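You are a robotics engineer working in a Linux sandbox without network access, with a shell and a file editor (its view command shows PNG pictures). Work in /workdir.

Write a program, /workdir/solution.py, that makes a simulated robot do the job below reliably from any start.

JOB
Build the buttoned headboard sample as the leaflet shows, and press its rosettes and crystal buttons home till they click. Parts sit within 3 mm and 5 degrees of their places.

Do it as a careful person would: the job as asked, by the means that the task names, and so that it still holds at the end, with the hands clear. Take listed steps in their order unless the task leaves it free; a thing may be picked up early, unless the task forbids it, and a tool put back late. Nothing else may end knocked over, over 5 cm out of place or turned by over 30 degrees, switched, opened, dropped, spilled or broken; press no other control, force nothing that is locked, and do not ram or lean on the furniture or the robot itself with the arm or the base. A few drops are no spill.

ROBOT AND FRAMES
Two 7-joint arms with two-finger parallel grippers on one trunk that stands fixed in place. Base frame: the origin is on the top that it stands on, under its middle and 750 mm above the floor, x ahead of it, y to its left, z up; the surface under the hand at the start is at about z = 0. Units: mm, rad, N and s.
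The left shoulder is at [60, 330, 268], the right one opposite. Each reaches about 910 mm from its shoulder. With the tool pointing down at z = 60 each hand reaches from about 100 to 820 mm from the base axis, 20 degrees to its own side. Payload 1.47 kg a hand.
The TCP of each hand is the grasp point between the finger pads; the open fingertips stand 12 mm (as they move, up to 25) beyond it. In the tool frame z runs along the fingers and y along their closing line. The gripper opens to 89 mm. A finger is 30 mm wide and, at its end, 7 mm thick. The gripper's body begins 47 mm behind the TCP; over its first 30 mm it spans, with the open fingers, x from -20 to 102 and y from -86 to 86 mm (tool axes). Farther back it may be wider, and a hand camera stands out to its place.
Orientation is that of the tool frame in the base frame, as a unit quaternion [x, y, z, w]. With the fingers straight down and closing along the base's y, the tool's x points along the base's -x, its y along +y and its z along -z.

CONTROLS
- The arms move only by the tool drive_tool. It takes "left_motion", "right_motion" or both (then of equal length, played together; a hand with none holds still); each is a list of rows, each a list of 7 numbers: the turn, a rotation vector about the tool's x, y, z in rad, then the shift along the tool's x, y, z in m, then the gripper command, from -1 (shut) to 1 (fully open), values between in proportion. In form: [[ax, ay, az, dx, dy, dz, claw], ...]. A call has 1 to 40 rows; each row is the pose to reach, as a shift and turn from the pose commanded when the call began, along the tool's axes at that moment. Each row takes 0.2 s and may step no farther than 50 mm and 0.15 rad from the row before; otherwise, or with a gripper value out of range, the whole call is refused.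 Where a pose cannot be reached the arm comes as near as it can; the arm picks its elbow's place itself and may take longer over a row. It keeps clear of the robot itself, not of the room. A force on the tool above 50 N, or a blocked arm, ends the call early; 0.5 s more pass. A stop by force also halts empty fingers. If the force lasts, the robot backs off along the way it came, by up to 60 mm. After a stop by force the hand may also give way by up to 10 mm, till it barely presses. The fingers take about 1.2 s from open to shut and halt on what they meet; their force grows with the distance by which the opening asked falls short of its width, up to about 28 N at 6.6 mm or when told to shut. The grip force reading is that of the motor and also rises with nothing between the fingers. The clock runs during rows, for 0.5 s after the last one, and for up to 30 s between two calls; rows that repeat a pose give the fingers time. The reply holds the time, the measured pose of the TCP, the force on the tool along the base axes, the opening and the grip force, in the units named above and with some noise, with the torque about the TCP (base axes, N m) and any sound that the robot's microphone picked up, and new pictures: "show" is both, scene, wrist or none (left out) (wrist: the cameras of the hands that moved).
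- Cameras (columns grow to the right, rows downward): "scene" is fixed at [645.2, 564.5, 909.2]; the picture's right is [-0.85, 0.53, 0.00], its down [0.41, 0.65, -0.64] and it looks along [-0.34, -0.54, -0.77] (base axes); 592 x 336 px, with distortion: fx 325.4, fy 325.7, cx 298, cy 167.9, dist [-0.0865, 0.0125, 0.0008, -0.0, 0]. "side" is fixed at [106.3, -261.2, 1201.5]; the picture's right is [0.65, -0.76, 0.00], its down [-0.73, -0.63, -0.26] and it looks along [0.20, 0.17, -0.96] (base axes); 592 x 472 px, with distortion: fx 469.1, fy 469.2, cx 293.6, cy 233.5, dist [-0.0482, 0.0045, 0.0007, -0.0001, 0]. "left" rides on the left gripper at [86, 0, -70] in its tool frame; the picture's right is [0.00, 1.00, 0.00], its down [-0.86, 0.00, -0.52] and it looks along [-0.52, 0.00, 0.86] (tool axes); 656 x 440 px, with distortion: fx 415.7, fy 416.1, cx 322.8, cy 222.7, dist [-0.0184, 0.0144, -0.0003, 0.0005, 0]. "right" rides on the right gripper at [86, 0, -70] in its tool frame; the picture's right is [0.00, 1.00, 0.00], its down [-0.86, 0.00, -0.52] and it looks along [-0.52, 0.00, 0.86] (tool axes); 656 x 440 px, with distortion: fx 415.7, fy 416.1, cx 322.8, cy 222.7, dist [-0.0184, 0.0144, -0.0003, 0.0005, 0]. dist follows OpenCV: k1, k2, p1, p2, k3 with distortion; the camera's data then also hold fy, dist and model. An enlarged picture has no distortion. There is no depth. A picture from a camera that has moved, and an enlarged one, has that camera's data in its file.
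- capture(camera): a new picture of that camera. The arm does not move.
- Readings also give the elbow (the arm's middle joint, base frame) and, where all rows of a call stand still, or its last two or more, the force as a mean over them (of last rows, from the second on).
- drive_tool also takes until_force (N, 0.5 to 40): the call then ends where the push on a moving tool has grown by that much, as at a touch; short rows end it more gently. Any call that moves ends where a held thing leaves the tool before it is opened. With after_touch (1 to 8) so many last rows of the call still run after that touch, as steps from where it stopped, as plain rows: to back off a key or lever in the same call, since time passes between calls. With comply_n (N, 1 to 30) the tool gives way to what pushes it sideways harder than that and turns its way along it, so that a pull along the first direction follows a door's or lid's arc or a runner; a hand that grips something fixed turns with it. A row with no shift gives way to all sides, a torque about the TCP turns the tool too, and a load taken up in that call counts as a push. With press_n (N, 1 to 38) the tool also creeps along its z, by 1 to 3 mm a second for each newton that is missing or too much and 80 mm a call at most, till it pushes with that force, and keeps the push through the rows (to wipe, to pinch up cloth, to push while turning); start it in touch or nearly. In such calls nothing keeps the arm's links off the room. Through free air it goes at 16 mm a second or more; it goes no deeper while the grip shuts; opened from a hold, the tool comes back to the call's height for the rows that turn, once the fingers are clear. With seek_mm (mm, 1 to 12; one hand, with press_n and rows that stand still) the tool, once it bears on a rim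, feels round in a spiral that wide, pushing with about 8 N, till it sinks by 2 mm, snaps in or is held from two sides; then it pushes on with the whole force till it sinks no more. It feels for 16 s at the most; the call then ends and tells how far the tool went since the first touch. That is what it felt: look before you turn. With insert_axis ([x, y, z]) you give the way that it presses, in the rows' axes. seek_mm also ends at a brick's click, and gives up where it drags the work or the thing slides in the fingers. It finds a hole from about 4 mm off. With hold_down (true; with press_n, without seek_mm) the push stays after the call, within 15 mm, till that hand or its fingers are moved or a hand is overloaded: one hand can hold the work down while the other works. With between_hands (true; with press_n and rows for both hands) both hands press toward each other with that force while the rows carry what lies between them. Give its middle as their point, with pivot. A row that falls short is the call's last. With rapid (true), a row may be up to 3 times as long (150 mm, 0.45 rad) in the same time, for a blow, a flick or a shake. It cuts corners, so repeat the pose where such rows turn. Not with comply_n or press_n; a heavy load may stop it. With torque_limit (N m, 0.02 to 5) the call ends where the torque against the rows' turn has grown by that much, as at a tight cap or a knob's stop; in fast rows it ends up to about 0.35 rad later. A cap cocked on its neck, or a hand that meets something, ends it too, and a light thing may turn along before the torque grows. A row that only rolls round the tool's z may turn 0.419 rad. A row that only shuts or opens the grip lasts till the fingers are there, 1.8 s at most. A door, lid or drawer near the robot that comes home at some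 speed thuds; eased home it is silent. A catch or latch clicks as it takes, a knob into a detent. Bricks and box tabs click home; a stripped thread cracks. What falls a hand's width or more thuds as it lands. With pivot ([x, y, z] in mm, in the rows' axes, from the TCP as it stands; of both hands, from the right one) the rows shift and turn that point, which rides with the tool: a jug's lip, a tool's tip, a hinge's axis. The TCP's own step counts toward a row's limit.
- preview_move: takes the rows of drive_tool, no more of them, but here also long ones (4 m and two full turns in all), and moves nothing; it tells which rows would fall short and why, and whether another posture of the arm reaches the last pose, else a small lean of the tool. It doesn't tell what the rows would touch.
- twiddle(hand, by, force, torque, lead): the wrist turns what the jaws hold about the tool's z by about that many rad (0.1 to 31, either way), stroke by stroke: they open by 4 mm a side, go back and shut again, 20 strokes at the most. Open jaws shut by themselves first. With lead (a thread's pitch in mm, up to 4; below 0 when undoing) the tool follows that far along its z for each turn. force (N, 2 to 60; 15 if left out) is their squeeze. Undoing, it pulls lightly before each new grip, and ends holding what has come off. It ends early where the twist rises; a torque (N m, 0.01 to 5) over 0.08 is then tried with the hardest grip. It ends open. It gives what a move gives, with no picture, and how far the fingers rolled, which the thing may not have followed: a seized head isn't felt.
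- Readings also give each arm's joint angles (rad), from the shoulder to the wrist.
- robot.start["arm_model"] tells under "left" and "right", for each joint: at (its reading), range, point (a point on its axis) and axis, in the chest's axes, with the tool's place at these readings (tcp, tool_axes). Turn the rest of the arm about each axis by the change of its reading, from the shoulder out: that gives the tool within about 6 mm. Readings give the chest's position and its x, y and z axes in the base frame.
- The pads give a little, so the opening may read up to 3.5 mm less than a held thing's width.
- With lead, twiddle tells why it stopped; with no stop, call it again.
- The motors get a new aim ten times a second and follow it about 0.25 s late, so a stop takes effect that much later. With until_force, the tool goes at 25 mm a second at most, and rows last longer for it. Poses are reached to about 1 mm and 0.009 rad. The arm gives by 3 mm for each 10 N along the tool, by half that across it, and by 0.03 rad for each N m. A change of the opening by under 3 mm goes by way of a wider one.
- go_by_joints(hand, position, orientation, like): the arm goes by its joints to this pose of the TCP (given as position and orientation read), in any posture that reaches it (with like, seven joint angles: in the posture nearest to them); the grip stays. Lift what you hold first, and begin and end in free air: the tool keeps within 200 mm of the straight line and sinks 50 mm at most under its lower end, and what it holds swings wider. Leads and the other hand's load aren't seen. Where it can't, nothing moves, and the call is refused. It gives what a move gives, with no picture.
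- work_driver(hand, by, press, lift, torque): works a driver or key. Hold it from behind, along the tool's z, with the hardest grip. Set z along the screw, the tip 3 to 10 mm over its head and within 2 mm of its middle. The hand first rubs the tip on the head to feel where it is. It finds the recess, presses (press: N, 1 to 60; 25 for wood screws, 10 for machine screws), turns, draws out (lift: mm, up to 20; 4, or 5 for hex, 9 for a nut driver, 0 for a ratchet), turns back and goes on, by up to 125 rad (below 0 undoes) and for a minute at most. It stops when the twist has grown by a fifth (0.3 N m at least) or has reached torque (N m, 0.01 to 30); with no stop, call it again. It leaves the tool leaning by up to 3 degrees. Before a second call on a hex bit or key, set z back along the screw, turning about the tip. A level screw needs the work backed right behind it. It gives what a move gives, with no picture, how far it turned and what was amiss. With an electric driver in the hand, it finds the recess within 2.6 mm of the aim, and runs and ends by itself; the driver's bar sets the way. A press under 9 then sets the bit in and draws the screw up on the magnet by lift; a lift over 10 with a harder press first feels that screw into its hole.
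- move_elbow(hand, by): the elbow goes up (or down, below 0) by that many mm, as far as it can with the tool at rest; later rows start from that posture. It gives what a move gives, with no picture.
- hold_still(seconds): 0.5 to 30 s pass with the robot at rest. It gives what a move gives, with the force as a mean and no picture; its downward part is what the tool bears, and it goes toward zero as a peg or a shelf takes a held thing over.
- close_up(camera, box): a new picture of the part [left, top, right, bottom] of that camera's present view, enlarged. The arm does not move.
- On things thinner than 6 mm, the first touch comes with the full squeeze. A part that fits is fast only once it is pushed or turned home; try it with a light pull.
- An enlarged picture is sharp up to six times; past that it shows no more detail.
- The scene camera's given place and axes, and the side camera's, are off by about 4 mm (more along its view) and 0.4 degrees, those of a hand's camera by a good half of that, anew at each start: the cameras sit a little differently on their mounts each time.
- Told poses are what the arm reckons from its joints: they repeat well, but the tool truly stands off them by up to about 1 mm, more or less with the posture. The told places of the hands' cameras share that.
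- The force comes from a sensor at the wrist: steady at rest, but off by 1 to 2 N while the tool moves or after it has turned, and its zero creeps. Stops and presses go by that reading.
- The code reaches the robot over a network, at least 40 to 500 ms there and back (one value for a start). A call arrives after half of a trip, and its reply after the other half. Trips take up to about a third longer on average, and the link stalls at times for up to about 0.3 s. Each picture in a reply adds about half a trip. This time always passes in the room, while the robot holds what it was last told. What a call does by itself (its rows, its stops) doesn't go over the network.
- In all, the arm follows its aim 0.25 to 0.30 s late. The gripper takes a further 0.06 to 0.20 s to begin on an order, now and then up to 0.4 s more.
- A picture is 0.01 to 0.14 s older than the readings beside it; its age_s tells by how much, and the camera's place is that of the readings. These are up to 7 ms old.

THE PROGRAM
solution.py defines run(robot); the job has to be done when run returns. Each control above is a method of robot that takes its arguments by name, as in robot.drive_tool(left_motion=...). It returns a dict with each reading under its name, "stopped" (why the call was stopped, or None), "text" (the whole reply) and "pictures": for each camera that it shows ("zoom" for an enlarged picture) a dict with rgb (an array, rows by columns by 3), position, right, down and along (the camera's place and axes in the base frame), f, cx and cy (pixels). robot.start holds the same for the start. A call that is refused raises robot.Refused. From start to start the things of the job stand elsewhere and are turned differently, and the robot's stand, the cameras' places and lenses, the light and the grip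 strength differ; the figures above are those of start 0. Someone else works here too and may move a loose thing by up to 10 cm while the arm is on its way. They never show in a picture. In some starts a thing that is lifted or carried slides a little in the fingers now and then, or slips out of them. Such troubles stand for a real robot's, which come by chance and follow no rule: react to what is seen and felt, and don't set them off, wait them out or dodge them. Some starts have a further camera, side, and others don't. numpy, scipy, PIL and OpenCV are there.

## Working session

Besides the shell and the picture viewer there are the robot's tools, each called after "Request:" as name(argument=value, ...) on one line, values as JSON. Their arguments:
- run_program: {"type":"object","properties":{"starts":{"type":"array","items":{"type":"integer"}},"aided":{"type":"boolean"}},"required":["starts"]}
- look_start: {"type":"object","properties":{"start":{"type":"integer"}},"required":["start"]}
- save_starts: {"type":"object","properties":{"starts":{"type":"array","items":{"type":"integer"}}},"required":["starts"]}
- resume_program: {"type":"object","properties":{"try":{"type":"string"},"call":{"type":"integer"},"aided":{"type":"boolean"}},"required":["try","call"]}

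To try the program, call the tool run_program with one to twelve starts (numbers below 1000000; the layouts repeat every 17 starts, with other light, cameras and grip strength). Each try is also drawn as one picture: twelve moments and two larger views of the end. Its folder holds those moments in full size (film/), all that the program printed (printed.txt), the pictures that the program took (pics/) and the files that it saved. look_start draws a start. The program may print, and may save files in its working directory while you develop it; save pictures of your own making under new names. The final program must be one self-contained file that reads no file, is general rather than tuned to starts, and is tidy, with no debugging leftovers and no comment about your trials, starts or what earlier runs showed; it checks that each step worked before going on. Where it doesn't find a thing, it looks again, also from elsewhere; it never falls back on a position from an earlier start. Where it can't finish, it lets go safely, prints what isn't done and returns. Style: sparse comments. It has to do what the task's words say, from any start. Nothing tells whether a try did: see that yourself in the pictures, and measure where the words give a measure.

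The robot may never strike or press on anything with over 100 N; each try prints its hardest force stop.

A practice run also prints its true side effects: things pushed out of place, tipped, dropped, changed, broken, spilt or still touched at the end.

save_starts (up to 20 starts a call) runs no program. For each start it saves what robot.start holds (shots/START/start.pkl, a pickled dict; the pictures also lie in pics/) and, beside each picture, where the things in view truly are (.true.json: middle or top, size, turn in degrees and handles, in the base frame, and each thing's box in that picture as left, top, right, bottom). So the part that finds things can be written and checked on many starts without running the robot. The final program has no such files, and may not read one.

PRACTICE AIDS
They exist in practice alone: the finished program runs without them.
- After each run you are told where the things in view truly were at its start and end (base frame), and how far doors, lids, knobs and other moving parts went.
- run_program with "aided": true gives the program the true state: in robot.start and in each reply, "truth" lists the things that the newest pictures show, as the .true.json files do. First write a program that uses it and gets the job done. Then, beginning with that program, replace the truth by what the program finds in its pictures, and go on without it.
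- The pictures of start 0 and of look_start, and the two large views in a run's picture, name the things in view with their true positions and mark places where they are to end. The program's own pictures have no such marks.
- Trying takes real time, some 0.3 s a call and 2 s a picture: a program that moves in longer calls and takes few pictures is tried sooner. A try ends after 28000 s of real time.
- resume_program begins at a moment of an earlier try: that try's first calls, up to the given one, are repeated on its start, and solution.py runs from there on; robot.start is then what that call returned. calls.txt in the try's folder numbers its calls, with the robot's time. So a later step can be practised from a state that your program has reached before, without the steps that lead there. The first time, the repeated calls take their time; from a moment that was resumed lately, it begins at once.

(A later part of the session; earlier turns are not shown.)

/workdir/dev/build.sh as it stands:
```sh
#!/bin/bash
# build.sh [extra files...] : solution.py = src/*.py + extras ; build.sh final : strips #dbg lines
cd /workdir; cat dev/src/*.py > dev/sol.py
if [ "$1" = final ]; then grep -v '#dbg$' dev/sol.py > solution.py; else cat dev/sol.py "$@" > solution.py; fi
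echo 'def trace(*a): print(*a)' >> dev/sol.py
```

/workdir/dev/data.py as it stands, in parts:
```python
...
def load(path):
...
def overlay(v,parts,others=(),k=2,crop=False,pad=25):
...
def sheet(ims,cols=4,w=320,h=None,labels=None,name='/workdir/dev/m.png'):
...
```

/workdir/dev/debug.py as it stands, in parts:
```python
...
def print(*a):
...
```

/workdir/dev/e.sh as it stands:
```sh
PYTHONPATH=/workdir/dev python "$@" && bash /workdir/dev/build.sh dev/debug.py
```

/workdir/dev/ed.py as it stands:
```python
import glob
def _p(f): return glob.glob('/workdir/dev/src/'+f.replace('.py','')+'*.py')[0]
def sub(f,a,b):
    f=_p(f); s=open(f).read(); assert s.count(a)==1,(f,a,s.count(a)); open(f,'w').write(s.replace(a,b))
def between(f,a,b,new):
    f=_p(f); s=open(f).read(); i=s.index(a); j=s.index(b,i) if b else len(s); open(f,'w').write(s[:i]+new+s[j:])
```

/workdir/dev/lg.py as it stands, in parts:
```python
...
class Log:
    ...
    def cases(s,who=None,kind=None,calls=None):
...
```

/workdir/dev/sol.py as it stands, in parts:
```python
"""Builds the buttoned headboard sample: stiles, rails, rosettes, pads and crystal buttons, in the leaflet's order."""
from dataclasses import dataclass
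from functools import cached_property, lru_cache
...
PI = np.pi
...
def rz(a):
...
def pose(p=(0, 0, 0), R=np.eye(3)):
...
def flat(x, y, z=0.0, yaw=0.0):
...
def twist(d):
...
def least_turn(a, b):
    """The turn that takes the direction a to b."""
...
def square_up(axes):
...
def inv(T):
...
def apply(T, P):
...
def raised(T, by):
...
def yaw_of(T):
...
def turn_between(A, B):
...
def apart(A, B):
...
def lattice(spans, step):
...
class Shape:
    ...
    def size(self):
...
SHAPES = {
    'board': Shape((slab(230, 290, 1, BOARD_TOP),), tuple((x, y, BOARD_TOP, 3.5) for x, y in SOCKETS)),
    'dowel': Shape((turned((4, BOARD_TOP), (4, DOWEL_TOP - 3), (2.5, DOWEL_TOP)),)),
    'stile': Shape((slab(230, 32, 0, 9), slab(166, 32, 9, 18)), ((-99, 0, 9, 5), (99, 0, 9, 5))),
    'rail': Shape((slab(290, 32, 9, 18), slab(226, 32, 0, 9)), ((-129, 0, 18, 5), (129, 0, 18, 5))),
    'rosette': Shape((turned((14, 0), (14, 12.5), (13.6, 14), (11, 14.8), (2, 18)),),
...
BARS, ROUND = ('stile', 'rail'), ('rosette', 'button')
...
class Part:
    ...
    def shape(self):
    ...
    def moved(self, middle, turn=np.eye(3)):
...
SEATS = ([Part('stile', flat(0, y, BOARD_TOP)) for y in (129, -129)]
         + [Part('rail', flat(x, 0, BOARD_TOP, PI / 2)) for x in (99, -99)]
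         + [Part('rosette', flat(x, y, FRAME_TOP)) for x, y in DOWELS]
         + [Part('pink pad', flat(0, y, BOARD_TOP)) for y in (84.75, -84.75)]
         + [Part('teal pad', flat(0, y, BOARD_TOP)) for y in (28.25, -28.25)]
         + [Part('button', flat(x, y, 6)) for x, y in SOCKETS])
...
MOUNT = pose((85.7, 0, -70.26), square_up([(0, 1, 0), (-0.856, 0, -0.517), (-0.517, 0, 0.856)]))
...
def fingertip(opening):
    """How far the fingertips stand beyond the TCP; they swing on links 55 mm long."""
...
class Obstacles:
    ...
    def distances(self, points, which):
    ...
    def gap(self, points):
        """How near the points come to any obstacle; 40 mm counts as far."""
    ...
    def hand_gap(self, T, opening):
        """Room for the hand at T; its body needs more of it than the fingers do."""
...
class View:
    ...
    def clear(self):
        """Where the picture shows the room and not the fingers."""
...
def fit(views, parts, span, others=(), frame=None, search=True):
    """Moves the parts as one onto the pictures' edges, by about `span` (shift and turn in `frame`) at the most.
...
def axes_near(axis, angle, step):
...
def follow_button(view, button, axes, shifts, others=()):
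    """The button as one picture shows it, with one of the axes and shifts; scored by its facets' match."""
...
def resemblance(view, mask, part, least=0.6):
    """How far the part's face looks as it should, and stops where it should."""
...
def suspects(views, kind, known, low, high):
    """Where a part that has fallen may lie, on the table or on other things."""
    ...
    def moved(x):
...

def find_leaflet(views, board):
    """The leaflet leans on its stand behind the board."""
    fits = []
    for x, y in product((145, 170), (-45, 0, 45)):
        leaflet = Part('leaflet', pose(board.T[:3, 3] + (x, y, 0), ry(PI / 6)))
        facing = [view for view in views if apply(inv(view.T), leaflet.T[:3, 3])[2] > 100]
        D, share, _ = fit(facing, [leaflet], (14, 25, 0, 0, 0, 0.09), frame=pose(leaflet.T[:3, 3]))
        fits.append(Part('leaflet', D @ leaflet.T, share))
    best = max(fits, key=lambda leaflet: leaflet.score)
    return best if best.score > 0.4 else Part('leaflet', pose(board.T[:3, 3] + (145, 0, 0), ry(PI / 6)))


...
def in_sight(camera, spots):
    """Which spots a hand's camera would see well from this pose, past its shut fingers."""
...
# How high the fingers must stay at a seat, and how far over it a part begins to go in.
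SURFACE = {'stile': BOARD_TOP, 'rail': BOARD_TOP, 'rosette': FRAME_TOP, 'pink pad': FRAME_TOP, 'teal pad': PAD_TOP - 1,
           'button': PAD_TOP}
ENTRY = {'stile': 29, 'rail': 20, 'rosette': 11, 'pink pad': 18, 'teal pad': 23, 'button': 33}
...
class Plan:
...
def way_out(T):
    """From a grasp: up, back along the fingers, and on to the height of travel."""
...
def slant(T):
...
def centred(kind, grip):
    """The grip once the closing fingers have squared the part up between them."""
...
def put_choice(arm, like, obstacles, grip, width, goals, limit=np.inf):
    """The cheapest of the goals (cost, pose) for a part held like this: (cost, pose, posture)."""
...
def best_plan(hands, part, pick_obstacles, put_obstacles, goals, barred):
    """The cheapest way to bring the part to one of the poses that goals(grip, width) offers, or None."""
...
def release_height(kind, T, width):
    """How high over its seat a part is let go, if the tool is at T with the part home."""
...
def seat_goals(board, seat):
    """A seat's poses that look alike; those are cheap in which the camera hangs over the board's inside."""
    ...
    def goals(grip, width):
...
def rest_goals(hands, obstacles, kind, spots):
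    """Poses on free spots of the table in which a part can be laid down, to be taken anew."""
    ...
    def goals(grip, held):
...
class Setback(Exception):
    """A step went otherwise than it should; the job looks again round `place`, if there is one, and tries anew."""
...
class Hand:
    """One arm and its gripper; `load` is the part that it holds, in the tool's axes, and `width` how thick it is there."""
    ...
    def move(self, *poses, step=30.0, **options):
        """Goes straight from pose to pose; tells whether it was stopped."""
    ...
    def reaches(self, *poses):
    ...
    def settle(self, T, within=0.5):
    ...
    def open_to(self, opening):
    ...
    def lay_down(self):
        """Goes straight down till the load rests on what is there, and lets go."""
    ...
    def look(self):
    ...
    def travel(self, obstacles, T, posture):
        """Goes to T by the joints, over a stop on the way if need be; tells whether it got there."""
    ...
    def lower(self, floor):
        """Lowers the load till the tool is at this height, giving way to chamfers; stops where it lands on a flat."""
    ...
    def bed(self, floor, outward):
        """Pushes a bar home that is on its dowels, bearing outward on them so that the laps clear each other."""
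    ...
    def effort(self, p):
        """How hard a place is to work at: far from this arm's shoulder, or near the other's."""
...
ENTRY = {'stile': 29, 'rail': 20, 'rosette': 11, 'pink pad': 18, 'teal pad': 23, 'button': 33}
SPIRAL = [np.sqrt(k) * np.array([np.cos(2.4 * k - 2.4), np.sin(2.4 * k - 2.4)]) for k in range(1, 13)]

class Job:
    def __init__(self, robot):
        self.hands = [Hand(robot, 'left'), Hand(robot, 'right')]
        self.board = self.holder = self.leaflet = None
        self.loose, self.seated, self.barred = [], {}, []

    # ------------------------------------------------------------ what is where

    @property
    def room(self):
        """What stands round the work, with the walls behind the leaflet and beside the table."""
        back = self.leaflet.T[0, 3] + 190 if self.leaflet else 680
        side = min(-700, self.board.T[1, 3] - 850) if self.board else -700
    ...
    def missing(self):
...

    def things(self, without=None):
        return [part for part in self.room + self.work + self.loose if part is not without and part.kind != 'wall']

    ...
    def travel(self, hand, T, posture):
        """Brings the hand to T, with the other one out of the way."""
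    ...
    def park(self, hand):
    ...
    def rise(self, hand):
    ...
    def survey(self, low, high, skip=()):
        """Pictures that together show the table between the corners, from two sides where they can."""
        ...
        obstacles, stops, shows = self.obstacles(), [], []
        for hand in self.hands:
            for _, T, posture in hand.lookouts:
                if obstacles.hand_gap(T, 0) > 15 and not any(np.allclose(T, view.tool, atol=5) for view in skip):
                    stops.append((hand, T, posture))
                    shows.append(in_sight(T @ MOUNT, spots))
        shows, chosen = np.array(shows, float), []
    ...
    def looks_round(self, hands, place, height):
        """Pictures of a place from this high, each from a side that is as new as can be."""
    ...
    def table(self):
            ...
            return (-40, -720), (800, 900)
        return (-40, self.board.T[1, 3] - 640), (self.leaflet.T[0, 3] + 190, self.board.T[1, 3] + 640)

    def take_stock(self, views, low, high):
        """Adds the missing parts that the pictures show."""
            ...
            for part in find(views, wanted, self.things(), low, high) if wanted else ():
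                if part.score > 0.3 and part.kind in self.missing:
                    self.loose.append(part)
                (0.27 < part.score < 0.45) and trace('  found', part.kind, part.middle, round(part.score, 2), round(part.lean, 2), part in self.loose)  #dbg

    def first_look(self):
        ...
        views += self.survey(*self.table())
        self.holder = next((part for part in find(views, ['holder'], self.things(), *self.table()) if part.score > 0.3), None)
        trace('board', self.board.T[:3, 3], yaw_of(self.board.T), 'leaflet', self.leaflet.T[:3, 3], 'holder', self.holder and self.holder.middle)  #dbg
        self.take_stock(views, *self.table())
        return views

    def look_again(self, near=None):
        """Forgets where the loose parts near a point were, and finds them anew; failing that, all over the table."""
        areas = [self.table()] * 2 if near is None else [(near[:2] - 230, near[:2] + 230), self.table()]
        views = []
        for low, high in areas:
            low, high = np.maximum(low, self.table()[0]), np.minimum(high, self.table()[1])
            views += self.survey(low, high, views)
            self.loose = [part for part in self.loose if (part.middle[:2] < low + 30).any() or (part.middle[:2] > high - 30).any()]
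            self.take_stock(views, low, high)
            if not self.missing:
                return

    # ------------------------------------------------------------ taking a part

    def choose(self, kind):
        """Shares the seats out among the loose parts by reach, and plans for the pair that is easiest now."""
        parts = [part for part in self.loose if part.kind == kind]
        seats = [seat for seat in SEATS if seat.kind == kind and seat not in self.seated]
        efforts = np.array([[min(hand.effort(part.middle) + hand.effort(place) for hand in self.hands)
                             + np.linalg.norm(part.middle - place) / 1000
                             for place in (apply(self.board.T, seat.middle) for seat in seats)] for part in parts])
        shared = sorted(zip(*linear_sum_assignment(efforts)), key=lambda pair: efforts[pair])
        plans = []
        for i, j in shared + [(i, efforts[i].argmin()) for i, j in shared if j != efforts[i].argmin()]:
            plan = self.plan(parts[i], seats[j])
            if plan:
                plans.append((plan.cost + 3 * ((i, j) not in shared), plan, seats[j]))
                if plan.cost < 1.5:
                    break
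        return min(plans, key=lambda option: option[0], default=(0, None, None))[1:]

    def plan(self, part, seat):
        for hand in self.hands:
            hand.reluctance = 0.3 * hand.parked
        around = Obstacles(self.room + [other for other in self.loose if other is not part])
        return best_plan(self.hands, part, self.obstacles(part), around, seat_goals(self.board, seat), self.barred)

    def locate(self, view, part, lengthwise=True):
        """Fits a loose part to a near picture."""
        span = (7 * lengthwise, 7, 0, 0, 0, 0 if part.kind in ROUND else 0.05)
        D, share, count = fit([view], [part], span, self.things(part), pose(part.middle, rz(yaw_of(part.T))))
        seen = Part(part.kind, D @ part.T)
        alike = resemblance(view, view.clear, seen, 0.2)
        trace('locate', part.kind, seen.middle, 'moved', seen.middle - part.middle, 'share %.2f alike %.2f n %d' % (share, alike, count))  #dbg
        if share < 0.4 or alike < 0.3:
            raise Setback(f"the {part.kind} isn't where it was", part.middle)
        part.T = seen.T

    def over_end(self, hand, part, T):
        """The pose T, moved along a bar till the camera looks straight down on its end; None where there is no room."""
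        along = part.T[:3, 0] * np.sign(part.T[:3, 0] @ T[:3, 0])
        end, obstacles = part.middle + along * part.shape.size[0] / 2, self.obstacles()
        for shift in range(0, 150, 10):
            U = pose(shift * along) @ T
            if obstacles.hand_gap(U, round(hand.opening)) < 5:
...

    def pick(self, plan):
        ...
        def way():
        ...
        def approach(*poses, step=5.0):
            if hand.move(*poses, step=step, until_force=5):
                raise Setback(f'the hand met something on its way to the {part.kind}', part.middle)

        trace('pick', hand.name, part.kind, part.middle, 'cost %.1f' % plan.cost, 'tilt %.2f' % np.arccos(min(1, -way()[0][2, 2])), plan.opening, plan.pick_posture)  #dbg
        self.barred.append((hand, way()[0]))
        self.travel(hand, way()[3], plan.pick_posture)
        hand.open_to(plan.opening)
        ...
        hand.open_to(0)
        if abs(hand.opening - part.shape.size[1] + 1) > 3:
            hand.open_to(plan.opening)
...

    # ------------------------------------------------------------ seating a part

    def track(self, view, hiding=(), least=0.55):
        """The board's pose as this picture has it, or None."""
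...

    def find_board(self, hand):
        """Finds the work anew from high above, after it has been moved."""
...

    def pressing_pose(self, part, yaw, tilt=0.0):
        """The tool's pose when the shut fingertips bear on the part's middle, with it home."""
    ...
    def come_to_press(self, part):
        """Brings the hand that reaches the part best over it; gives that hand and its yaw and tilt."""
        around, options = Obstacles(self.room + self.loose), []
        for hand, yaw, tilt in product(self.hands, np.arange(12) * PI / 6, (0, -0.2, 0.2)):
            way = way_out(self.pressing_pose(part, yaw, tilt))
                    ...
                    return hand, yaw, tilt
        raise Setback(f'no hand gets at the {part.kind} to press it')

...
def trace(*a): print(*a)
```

```bash
cd /workdir/dev; for f in t23 t24 t25; do echo "# $f"; cat $f.py; done; grep -h 'in hand' ../runs/017_start*/trace.txt ../runs/018*/trace.txt | grep -v button | awk '{print $4, $(NF-2)}' | sort | awk '{a[$1]=a[$1]" "$2} END {for (k in a) print k, a[k]}'
```

```text
# t23
from t22 import *
ims=[]
for s,i in [('9',3),('11',3)]:
    L,D=drops(f'018_start{s}'); k,p,t,at,sv,near,known,area=D[i]; K=known_at(s,D,i); b=[p for p in K if p.kind=='board'][0]
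    S=sorted([L.view(j) for j in sv],key=lambda v:-sample(v.clear,v.pix(apply(b.T,lattice([(-100,100),(-130,130),(18,18)],20)))).mean())[:2]
    for v in S:
        l,t=map(np.float32,v.tones); h=np.arctan2(t[...,0],t[...,1])
        ims+=[v.rgb[...,::-1],cv2.applyColorMap(np.uint8(ramp(h,.2,1.2)*255),cv2.COLORMAP_TURBO),np.dstack([likeness(v,'rosette')]*3)]
sheet(ims,3,500,335)
# t24
from lg import *
for run in ['018_start0','018_start7','018_start9','018_start11','018_start4','018_start6','017_start1','017_start2','017_start3','017_start5','017_start12']:
    L=Log(run); s=int(run.split('start')[1]); P=tparts(s); R=[];B=[]
    for i in sorted(L.raw)[:30]:
        v=L.view(i); l,t=map(np.float32,v.tones); h=np.arctan2(t[...,0],t[...,1])
        for p in P:
            if p.kind in('rosette','board'):
                X=apply(p.T,face('rosette') if p.kind=='rosette' else lattice([(-60,60),(-100,100),(18,18)],15)); uv=v.pix(X)
                if sample(v.clear,uv).min()>.99 and unblocked(v.T,X).all() and np.linalg.norm(X[0]-v.T[:3,3])<600: (R if p.kind=='rosette' else B).append(np.median(sample(h,uv)))
    print(run,len(R),np.percentile(R,[0,10,50,90,100]),len(B),np.percentile(B,[0,10,50,90,100]))
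# t25
from lg import *
import glob
for run in sorted(r.split('/')[-2] for r in glob.glob('/workdir/runs/01[78]_start*/log.pkl')):
    L=Log(run); out=[]
    for c,w,V,P,span,O,frame,(D,q,n) in L.cases(who=['inspect']):
        if P[0].kind not in BARS: continue
        v=V[0]; T=v.tool
        tr=[x for x in L.cases(who=['track'],calls=[c])][0]; B=tr[7][0]@tr[3][0].T
        D2,q2,n2=fit(V,P,(3,3,0,0,0,.02),O); d=(D2@P[0].T)[:3,3]-P[0].T[:3,3]; b=B[:3,:3].T@d; s=(inv(B)@P[0].T)[:2,3]
        out.append('%s %s toolx %+.1f | bx %+.1f out %+.1f'%(P[0].kind[0],v.hand[0],d@T[:3,0],b[0] if P[0].kind=='stile' else b[1],(b[1]*np.sign(s[1]) if P[0].kind=='stile' else b[0]*np.sign(s[0]))))
    print(run,' || '.join(out))
stile  0.60 0.82 0.85 0.86 0.88 0.89 0.90 0.91 0.93 0.93 0.94 0.94 0.94 0.96 0.96 0.97 0.98 0.98
rail  0.79 0.81 0.82 0.83 0.85 0.87 0.88 0.88 0.88 0.89 0.89 0.89 0.90 0.90 0.90 0.92 0.92 0.92 0.94
pink  0.84 0.84 0.86 0.86 0.87 0.88 0.88 0.88 0.89 0.89 0.90 0.90 0.91 0.91
rosette  0.57 0.61 0.63 0.67 0.67 0.67 0.68 0.68 0.68 0.69 0.70 0.70 0.71 0.71 0.72 0.72 0.75 0.77 0.77 0.77 0.77 0.78 0.79 0.80 0.80 0.80 0.83 0.83
teal  0.42 0.58 0.79 0.82 0.83 0.86 0.87 0.87 0.88 0.89 0.89 0.89 0.91 0.93
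```

```bash
cd /workdir/dev; cat > /tmp/e1.py <<'E'
from ed import *
sub('f_', 'def find_leaflet', '''def in_fingers(view, load):
    """How the load lies between the fingers, after it may have slid down or swung; None if it can't be made out."""
    held, across = Part(load.kind, view.tool @ load.T), view.tool[:3, 1]
    frame = pose(held.middle, square_up([np.cross(across, (0, 0, 1)), across, (0, 0, 1)]))
    if held.kind == 'button':
        axes = Rotation.from_rotvec(np.outer(np.arange(-0.8, 0.81, 0.04), across)).apply(held.T[:3, 2])
        seen = follow_button(view, held, axes, lattice(((0, 0), (-1, 1), (-9, 2)), 0.5) @ frame[:3, :3].T)
        return inv(view.tool) @ seen.T if seen.score > 0.1 else None

    def fitted(part):
        span = (0, 1, 5, 0, 0.1, 0) if part.kind in ROUND else (5 * (part.kind not in BARS), 1.5, 5, 0.02, 0.1, 0.015)
        D, share, _ = fit([view], [part], span, frame=frame)
        return Part(part.kind, D @ part.T, share)

    seen = fitted(held)
    trace('   fingers %.2f' % seen.score)  #dbg
    if seen.score < (0.55 if held.kind in ROUND else 0.75):
        pivot = pose(apply(view.tool, (0, 0, fingertip(view.opening) - 7)), frame[:3, :3])
        swings = product(np.arange(-0.6, 0.61, 0.15), (0, -6))
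        others = [fitted(Part(held.kind, pivot @ twist([0, 0, slide, 0, swing, 0]) @ inv(pivot) @ held.T)) for swing, slide in swings]
        trace('   swung', [round(float(part.score), 2) for part in others])  #dbg
        seen = max([seen] + others, key=lambda part: part.score + 0.1 * (part is seen))
    return inv(view.tool) @ seen.T if seen.score > 0.4 else None


def find_leaflet''')
between('j_', 'SURFACE = ', 'SPIRAL', '')
sub('j_', '''class Job:
    def __init__(self, robot):
        self.hands = [Hand(robot, 'left'), Hand(robot, 'right')]
        self.board = self.holder = self.leaflet = None
''', '''class Stuck(Exception):
    """The job can't go on."""


class Job:
    def __init__(self, robot):
        self.robot, self.sounds = robot, []
        self.hands = [Hand(robot, name, self.sounds) for name in ('left', 'right')]
        self.board = self.holder = self.leaflet = self.trouble = None
''')
sub('j_', '''    def things(self, without=None):''', '''    def spare(self, kind):
        return [part for part in self.loose if part.kind == kind]

    def free_seats(self, kind):
        return [seat for seat in SEATS if seat.kind == kind and seat not in self.seated]

    def things(self, without=None):''')
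sub('j_', "(self.leaflet.T[0, 3] + 190, self.board", "(self.leaflet.T[0, 3] + 150, self.board")
sub('j_', '''                if part.score > 0.3 and part.kind in self.missing:
                    self.loose.append(part)
''', '''                if part.score > 0.3 and part.kind in self.missing:
                    in_holder = self.holder and Obstacles([self.holder]).gap(apply(part.T, [(0, 0, 12)])) < 0
                    self.loose.append(Part(part.kind, raised(part.T, 6 if in_holder else 0)))
''')
sub('j_', "round(part.lean, 2), part in self.loose)", "part.score > 0.3)")
between('j_', '''        self.take_stock(views, *self.table())
        return views''', '    # ------------------------------------------------------------ taking a part', '''        self.take_stock(views, *self.table())
        tried = []
        for kind in self.missing:
            self.follow_up(kind, views, *self.table(), tried)

    def study(self, guess):
        """Finds from several near looks how a part lies, whichever way that is; None if there is no such part."""
        small = guess.kind in ROUND
        views = list(islice(self.looks_round(self.hands, guess.middle, guess.middle[2] + (130 if small else 190)), 4))
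        if len(views) < 2:
            return None
        part, around = (any_round_pose if small else any_long_pose)(views, guess, self.things()), self.obstacles()
        borne = part.lowest < 4 or around.gap(apply(part.T, part.shape.cloud)) < 8
        trace('study', guess.kind, guess.middle, '%.2f ->' % guess.score, part.middle, 'lean %.2f low %.1f score %.2f' % (part.lean, part.lowest, part.score), borne, len(views))  #dbg
        if part.score < 0.42 or part.lowest < -5 or not borne or around.gap(part.middle[None]) < 1:
            return None
        part.studied = True
        return part.moved(part.middle, least_turn(part.T[:3, 2], (0, 0, 1))) if part.lean < 0.07 else part

    def follow_up(self, kind, views, low, high, tried):
        """Takes a near look at the likeliest places that the pictures show; gives the part, if one lies there."""
        likely = [guess for guess in suspects(views, kind, self.things(), low, high)
                  if guess.score > 0.3 and all(other.kind != kind or apart(guess.T, other.T) > 20 for other in tried)]
        trace('suspects', kind, [(guess.middle, round(float(guess.score), 2)) for guess in likely[:4]])  #dbg
        for guess in likely[:3]:
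            tried.append(guess)
            part = self.study(guess)
            if part:
                self.loose.append(part)
                return part

    def search(self, kind):
        """Looks for a lost part round the place of the last setback and, if no other is left, all over the table."""
        areas, views, tried = [] if self.spare(kind) else [self.table()] * 2, [], []
        if self.trouble is not None:
            place, reach, self.trouble = self.trouble[:2], 190 + SHAPES[kind].size[0] / 2, None
            areas.insert(0, (np.maximum(self.table()[0], place - reach), np.minimum(self.table()[1], place + reach)))
        lost = self.missing.count(kind)
        for low, high in areas if lost else ():
            views += self.survey(low, high, views)
            self.check_board(views)
            part = self.follow_up(kind, views, low, high, tried)
            if part:
                return self.adopt(part)
            self.take_stock(views, low, high)
            if self.missing.count(kind) < lost:
                return
        if not self.spare(kind):
            raise Stuck(f'no further {kind} is to be found')

    def adopt(self, part):
        """A part that has fallen into a seat only needs pressing."""
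        local = Part(part.kind, inv(self.board.T) @ part.T)
        for seat in self.free_seats(part.kind):
            askew = part.kind not in ROUND and abs(np.sin(yaw_of(local.T) - yaw_of(seat.T))) > 0.04
            if apart(local.T, seat.T) < 3 and local.T[2, 3] < seat.T[2, 3] + 12 and local.lean < 0.2 and not askew:
                home = Part(seat.kind, seat.T)
                if self.press(None, home):
                    self.loose.remove(part)
                    self.seated[seat] = home

''')
between('j_', '    def choose(self, kind)', '    def over_end', '''    def choose(self, kind):
        """The next part to take and its seat: fallen ones first, and by way of the table if they can't go there directly."""
        for parts in filter(None, ([part for part in self.spare(kind) if part.studied], self.spare(kind))):
            plan, seat = self.pair_up(parts, self.free_seats(kind))
            if not plan or plan.cost > 9:
                for part in parts:
                    obstacles = self.obstacles(part)
                    aside = best_plan(self.hands, part, obstacles, obstacles, self.rests(kind, obstacles), self.barred)
                    if aside and (not plan or aside.cost + 6 < plan.cost):
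                        return aside, None
            if plan:
                return plan, seat
        if not self.barred:
            raise Stuck(f'no hand gets at a {kind}')
        self.barred.clear()
        raise Setback(f'all ways to a {kind} have been tried')

    def pair_up(self, parts, seats):
        """Shares the seats out among the parts by reach, and plans for the pair that is easiest now."""
        efforts = np.array([[min(hand.effort(part.middle) + hand.effort(place) for hand in self.hands)
                             + np.linalg.norm(part.middle - place) / 1000
                             for place in (apply(self.board.T, seat.middle) for seat in seats)] for part in parts])
        shared = sorted(zip(*linear_sum_assignment(efforts)), key=lambda pair: efforts[pair])
        plans = []
        for i, j in shared + [(i, efforts[i].argmin()) for i, j in shared if j != efforts[i].argmin()]:
            around = Obstacles(self.room + [other for other in self.loose if other is not parts[i]])
            plan = best_plan(self.hands, parts[i], self.obstacles(parts[i]), around, seat_goals(self.board, seats[j]), self.barred)
            if plan:
                plans.append((plan.cost + 3 * ((i, j) not in shared), plan, seats[j]))
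                if plan.cost < 1.5:
                    break
        return min(plans, key=lambda option: option[0], default=(0, None, None))[1:]

    def rests(self, kind, obstacles):
        """Goals on those spots of the table that are clear of other things and handy for both arms."""
        y = self.board.T[1, 3]
        grid = lattice(((200, self.leaflet.T[0, 3] - 80), (y - 480, y + 480), (15, 15)), 25)
        room = obstacles.distances(grid, slice(None)).min(0)
        efforts = np.sort([[hand.effort(p) for hand in self.hands] for p in grid]) @ (1, 0.05)
        spots = []
        for i in np.argsort(efforts - np.minimum(room, 70 + SHAPES[kind].size[0] / 3) / 25):
            if len(spots) < 6 and all(np.linalg.norm(grid[i, :2] - spot) > 70 for spot in spots):
                spots.append(grid[i, :2])
        return rest_goals(self.hands, obstacles, kind, spots)

    def lose(self, part, why):
        """Forgets where the part is; gives the setback that has it looked for."""
        self.loose.remove(part)
        return Setback(why, part.middle)

    def locate(self, view, part, lengthwise=True):
        """Fits a loose part to a near picture; one that has been studied may be hard to see from here."""
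        if part.kind == 'button':
            axes, shifts = axes_near(part.T[:3, 2], 0.55, 0.08), lattice(((-8, 8), (-8, 8), (0, 0)), 0.5)
            seen = follow_button(view, part, axes, shifts, self.things(part))
            fits = seen.score > 0.13 and seen.T[:3, 2] @ part.T[:3, 2] > np.cos(0.2)
        else:
            span = (7 * lengthwise, 7, 0, 0, 0, 0 if part.kind in ROUND else 0.05)
            D, share, _ = fit([view], [part], span, self.things(part), pose(part.middle, rz(yaw_of(part.T))))
            seen = Part(part.kind, D @ part.T, share)
            fits = seen.score > 0.4
        trace('locate', part.kind, seen.middle, 'moved', seen.middle - part.middle, 'score %.2f alike %.2f' % (seen.score, resemblance(view, view.clear, seen, 0.2)), fits)  #dbg
        if fits and resemblance(view, view.clear, seen, 0.2) > 0.3:
            part.T = seen.T
        elif not part.studied:
            raise self.lose(part, f"the {part.kind} isn't as it was")

''')
sub('j_', '''                raise Setback(f'the hand met something on its way to the {part.kind}', part.middle)''', '''                raise self.lose(part, f'the hand met something on its way to the {part.kind}')''')
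sub('j_', "plan.opening, plan.pick_posture)  #dbg", "'lean %.2f' % part.lean, plan.width, plan.opening, plan.posture)  #dbg")
sub('j_', "way()[3], plan.pick_posture)", "way()[3], plan.posture)")
between('j_', '        if abs(hand.opening - part.shape.size[1] + 1) > 3:', '    # ------------------------------------------------------------ seating a part', '''        if abs(hand.opening - plan.width + 1) > 3:
            hand.open_to(plan.opening)
            raise self.lose(part, f'the fingers missed the {part.kind}')
        self.loose.remove(part)
        self.sounds.clear()
        hand.load, hand.width = Part(part.kind, centred(part.kind, grip)), plan.width
        if hand.move(way()[1], step=5, until_force=12):
            hand.lay_down()
            raise Setback(f'the {part.kind} caught on something', part.middle)
        self.barred.pop()
        if hand.move(*way()[2:], until_force=12):
            raise Setback(f'the {part.kind} met something on its way')

''')
between('j_', '    def find_board(self, hand)', '    def pressing_pose', '''    def check_board(self, views):
        """Finds the work anew if the pictures show that it has been moved."""
        spots = apply(self.board.T, lattice(((-200, 200), (-230, 230), (20, 20)), 30))
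        views = sorted((view for view in views if in_sight(view.T, spots).mean() > 0.3), key=lambda view: -in_sight(view.T, spots).sum())

        def fitted(T, views, count, span):
            parts = [Part(part.kind, T @ inv(self.board.T) @ part.T) for part in self.work if count or part.kind != 'dowel']
            D, share, _ = fit(views, parts if count else parts[:9], span, parts)
            return Part('board', D @ T, share)

        if not views:
            return False
        best = fitted(self.board.T, views[:2], True, (6, 6, 0, 0, 0, 0.03))
        if best.score < 0.5:
            starts = product(range(-90, 91, 45), range(-90, 91, 45), (-0.25, 0, 0.25))
            rough = [fitted(self.board.T @ flat(x, y, 0, turn), views[:1], False, (24, 24, 0, 0, 0, 0.13)) for x, y, turn in starts]
            rough.sort(key=lambda board: -board.score)
            best = max((fitted(board.T, views[:2], True, (6, 6, 0, 0, 0, 0.03)) for board in rough[:4]), key=lambda board: board.score)
        trace('board again', best.T[:3, 3] - self.board.T[:3, 3], 'share %.2f' % best.score)  #dbg
        if best.score > 0.5:
            self.board.T = best.T
        return best.score > 0.5

    def find_board(self, hand):
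        """Looks at the work from high above."""
        self.rise(hand)
        views, obstacles = [], self.obstacles()
        stops = [stop for stop in hand.lookouts if obstacles.hand_gap(stop[1], 0) > 15]
        spots = apply(self.board.T, lattice(((-200, 200), (-230, 230), (20, 20)), 30))
        for _, T, posture in sorted(stops, key=lambda stop: -in_sight(stop[1] @ MOUNT, spots).sum())[:12]:
            if len(views) < 2 and hand.travel(self.surroundings, T, posture):
                views.append(hand.look())
        self.check_board(views)

    def carry(self, hand, goals, around, height):
        """Brings the load this high over the easiest of the goals, anew if it has swung; gives that goal and a picture."""
        for _ in range(3):
            grip = hand.load.T
            _, goal, posture = put_choice(hand.arm, hand.joints, around, grip, hand.width, goals(grip, hand.width))
            if goal is None:
                break
            self.travel(hand, way_out(goal @ inv(grip))[3], posture)
            if hand.move(raised(goal @ inv(grip), height), until_force=8, step=5):
                raise Setback(f'the {hand.load.kind} met something on its way')
            view = hand.look()
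            seen = in_fingers(view, hand.load)
            trace('in hand', hand.load.kind, seen is not None and (Part(hand.load.kind, seen).middle - hand.load.middle, Rotation.from_matrix(seen[:3, :3] @ grip[:3, :3].T).as_rotvec() * 1000))  #dbg
            hand.load.T = grip if seen is None else seen
            if np.linalg.norm(turn_between(grip, hand.load.T)) < 0.1:
                return goal, view
            self.rise(hand)
        raise Setback(f"the {hand.load.kind} can't be put there as it is held")

    def set_down(self, hand):
        """Lays the load on a free spot of the table, or failing that where it is."""
        kind, obstacles = hand.load.kind, self.obstacles()
        try:
            self.carry(hand, self.rests(kind, obstacles), obstacles, 30)
        except Setback:
            if not hand.load:
                raise
        self.trouble = apply(hand.T, hand.load.middle)
        trace('set down', kind, self.trouble, 'lean %.2f slant %.2f' % (Part(kind, hand.T @ hand.load.T).lean, slant(hand.T)))  #dbg
        hand.lay_down()

    def aim(self, hand, seat):
        """Brings the load over its seat; gives the board's pose as seen from there, and the goal in the board's axes."""
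        for least in (0.55, 0.45, 0.35):
            goal, view = self.carry(hand, seat_goals(self.board, seat), Obstacles(self.room + self.loose), ENTRY[seat.kind] + 40)
            local = inv(self.board.T) @ goal
            board = self.track(view, [Part(seat.kind, view.tool @ hand.load.T)], least)
            if board is not None:
                return board, local
            self.find_board(hand)
        raise Setback("the board can't be made out from near")

    def put(self, hand, seat):
        kind = seat.kind
        for _ in range(2):
            board, local = self.aim(hand, seat)
            if self.insert(hand, kind, board @ local @ inv(hand.load.T), board[:3, :2] @ np.sign(seat.T[:2, 3])):
                break
            self.rise(hand)
        else:
            raise Setback(f"the {kind} won't go in")
        hand.release()
        part = Part(kind, local)
        seen = None if kind in ROUND else self.inspect(hand, part)
        if not seen and not self.press(hand, part):
            raise Setback(f"the {kind} isn't home", apply(self.board.T, seat.middle))
        self.seated[seat] = seen or part

    def insert(self, hand, kind, T, outward):
        """Lowers the load toward the tool pose T; where it lands on a flat, it tries the places round about."""
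        release = release_height(kind, T, hand.width)
        T = pose(0.6 * outward * (kind in BARS)) @ T
        aim, level, pokes = T, np.inf, []
        hand.move(raised(T, ENTRY[kind] + 6), step=10, until_force=8)
        for _ in range(14):
            hand.settle(raised(aim, min(level, ENTRY[kind] + 1) + 4))
            hand.lower(T[2, 3] + release)
            height = hand.T[2, 3] - T[2, 3]
            trace('insert', kind, 'off', hand.T[:2, 3] - T[:2, 3], 'height %.1f release %.1f' % (height, release), height > release + 2)  #dbg
            if kind in BARS and height < 7.5:
                return hand.bed(T[2, 3] + release, outward)
            if height < release + 2:
                return True
            if height < level - 5:
                inside = height < ENTRY[kind] - 5
                spacing = (0.6, 0.6) if inside or 'pad' in kind else (2.2, 1.0) if kind in BARS else (1.4, 1.4)
                middle = pose((*hand.T[:2, 3], T[2, 3]), T[:3, :3]) if np.isfinite(level) else T
                level, pokes = height, [flat(*T[:2, :2] @ (spacing * poke)) @ middle for poke in SPIRAL]
            if not pokes:
                break
            aim = pokes.pop(0)
            hand.move(raised(hand.T, max(level, height) + 5 - height), step=3)
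        return False

    def inspect(self, hand, part):
        """Looks how a bar or pad sits; gives it in the board's axes if it is home, else None."""
        view = hand.look()
        board = self.track(view, [Part(part.kind, self.board.T @ part.T)])
        board = self.board.T if board is None else board
        D, share, _ = fit([view], [Part(part.kind, board @ part.T)], (3, 3, 4, 0.04, 0.04, 0.02), self.work)
        seen = inv(board) @ D @ board @ part.T
        trace('inspect', part.kind, seen[:3, 3] - part.T[:3, 3], turn_between(part.T, seen) * 1000, 'share %.2f' % share, self.sounds)  #dbg
        if share > 0.65 and apart(seen, part.T) < 2.8 and seen[2, 3] < part.T[2, 3] + 1.5 and np.linalg.norm(turn_between(part.T, seen)) < 0.03:
            return Part(part.kind, flat(*seen[:2, 3], part.T[2, 3], yaw_of(seen)))

''')
between('j_', "        raise Setback(f'no hand gets at the {part.kind} to press it')", None, '''        raise Setback(f'no hand gets at the {part.kind} to press it', apply(self.board.T, part.middle))

    def press(self, hand, part):
        """Presses the part with shut fingertips, of this hand if it has room; tells whether it is home."""
        T = self.pressing_pose(part, yaw_of(hand.T) + PI) if hand else None
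        if not hand or Obstacles(self.room + self.loose).hand_gap(T, 0) < 5 or not hand.reaches(raised(T, 18), raised(T, -3)):
            hand, yaw, tilt = self.come_to_press(part)
            T = self.pressing_pose(part, yaw, tilt)
        hand.open_to(0)
        hand.move(raised(T, 22), until_force=8, step=10)
        for force in (10, 18):
            hand.settle(raised(T, 16), 1.0)
            touched = hand.move(raised(T, -8), step=1, until_force=force)
            height = hand.T[2, 3] - T[2, 3]
            trace('press', 'height %.1f' % height, touched, self.sounds)  #dbg
            hand.move(raised(hand.T, 12), step=5)
            clicked, level = self.sounds[-1:] == ['snap'], -3 < height < (1 if part.kind in ROUND else 2)
            if touched and (clicked or level and force > 10):
                self.sounds.clear()
                return True
        return False

    # ------------------------------------------------------------ the whole job

    def advance(self, kind):
        """Takes the next step toward seating a part of this kind."""
        for hand in self.hands:
            self.rise(hand)
        holding = [hand for hand in self.hands if hand.load]
        if holding:
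            self.set_down(holding[0])
        elif self.trouble is not None or not self.spare(kind):
            self.search(kind)
        else:
            plan, seat = self.choose(kind)
            self.pick(plan)
            if seat:
                self.put(plan.hand, seat)

    def fill(self, kind):
        """Seats one more part of this kind."""
        free = len(self.free_seats(kind))
        for _ in range(24):
            try:
                self.advance(kind)
            except (Setback, self.robot.Refused) as setback:
                print(f'{kind}: {setback}')
                trace('SETBACK')  #dbg
                self.trouble = getattr(setback, 'place', None)
            if len(self.free_seats(kind)) < free:
                return
        raise Stuck(f"a {kind} can't be seated")

    def withdraw(self):
        """Lets go of what is still held and takes the hands away."""
        for hand in self.hands:
            with suppress(Setback, self.robot.Refused):
                if hand.load:
                    self.set_down(hand)
        for hand in self.hands:
            with suppress(Setback, self.robot.Refused):
                self.park(hand)


def run(robot):
    job = Job(robot)
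    try:
        job.first_look()
        for seat in SEATS:
            job.fill(seat.kind)
    except (Stuck, Setback, robot.Refused) as reason:
        print(f'Stopped: {reason}.')
    job.withdraw()
    left = Counter(seat.kind for seat in SEATS if seat not in job.seated)
    print('Not seated: ' + ', '.join(f'{count} x {kind}' for kind, count in left.items()) if left else 'The headboard is built.')
''')
sub('j_', '''        around, options = Obstacles(self.room + self.loose), []
        for hand, yaw, tilt''', '''        for hand in self.hands:
            self.rise(hand)
        around, options = Obstacles(self.room + [other for other in self.loose if apart(other.T, self.board.T @ part.T) > 5]), []
        for hand, yaw, tilt''')
sub('a_', 'from dataclasses', 'from collections import Counter\nfrom contextlib import suppress\nfrom dataclasses')
E
bash e.sh /tmp/e1.py; python -m pyflakes sol.py 2>&1 | head; 
cat > t27.py <<'E'
from lg import *
import glob,time
sol.trace=lambda *a: out.append(' '.join(str(x) for x in a))
np.set_printoptions(precision=1,suppress=True); ims=[]
for run in sorted(r.split('/')[-2] for r in glob.glob('/workdir/runs/01[78]_start*/log.pkl')):
    L=Log(run)
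    for c,w,V,P,span,O,frame,(D,q,n) in L.cases(['check_grip']):
        if P[0].kind=='button' or q>0.76 or P[0].kind=='rosette' and q>.62: continue
        out=[]; v=V[0]; load=Part(P[0].kind,inv(v.tool)@P[0].T); t=time.time(); g=in_fingers(v,load)
        print(run,c,load.kind,'%.2f'%q,out,g is not None and (Part(load.kind,g).middle-load.middle,Rotation.from_matrix(g[:3,:3]@load.T[:3,:3].T).as_rotvec()*1000),'%.1f'%(time.time()-t))
        if g is not None: ims.append(overlay(v,[Part(load.kind,v.tool@g)],[],k=2,crop=False))
sheet(ims,3,500,335)
E
python t27.py
```

```text
python3.13: No module named pyflakes
017_start1 89 stile 0.60 ['   fingers 0.63', '   swung [0.3, 0.29, 0.32, 0.42, 0.29, 0.46, 0.4, 0.54, 0.63, 0.69, 0.51, 0.58, 0.22, 0.31, 0.18, 0.18, 0.18, 0.2]'] (array([-0. , -0.3, -0.3]), array([-1.5, -6.2,  4.7])) 0.4
017_start12 379 rosette 0.57 ['   fingers 0.53', '   swung [0.32, 0.31, 0.35, 0.3, 0.44, 0.47, 0.5, 0.55, 0.53, 0.56, 0.57, 0.54, 0.55, 0.43, 0.37, 0.47, 0.45, 0.4]'] (array([-0.1, -0.2, -0.2]), array([-0. ,  2.7, -0. ])) 0.3
017_start2 423 teal pad 0.58 ['   fingers 0.59', '   swung [0.47, 0.48, 0.52, 0.5, 0.5, 0.26, 0.38, 0.38, 0.59, 0.6, 0.56, 0.46, 0.47, 0.51, 0.38, 0.39, 0.37, 0.37]'] (array([ 0.5, -0.1, -1.1]), array([ 1.5, -5. ,  2. ])) 0.2
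017_start3 417 teal pad 0.42 ['   fingers 0.44', '   swung [0.39, 0.35, 0.36, 0.13, 0.33, 0.34, 0.28, 0.28, 0.44, 0.41, 0.6, 0.39, 0.52, 0.61, 0.3, 0.28, 0.22, 0.33]'] (array([2.7, 0.7, 3.4]), array([-17.3, 232.2,   0.4])) 0.3
017_start5 298 rosette 0.61 ['   fingers 0.64'] (array([ 0.1, -0.2,  0.3]), array([ 0. , -8.3,  0. ])) 0.0
```

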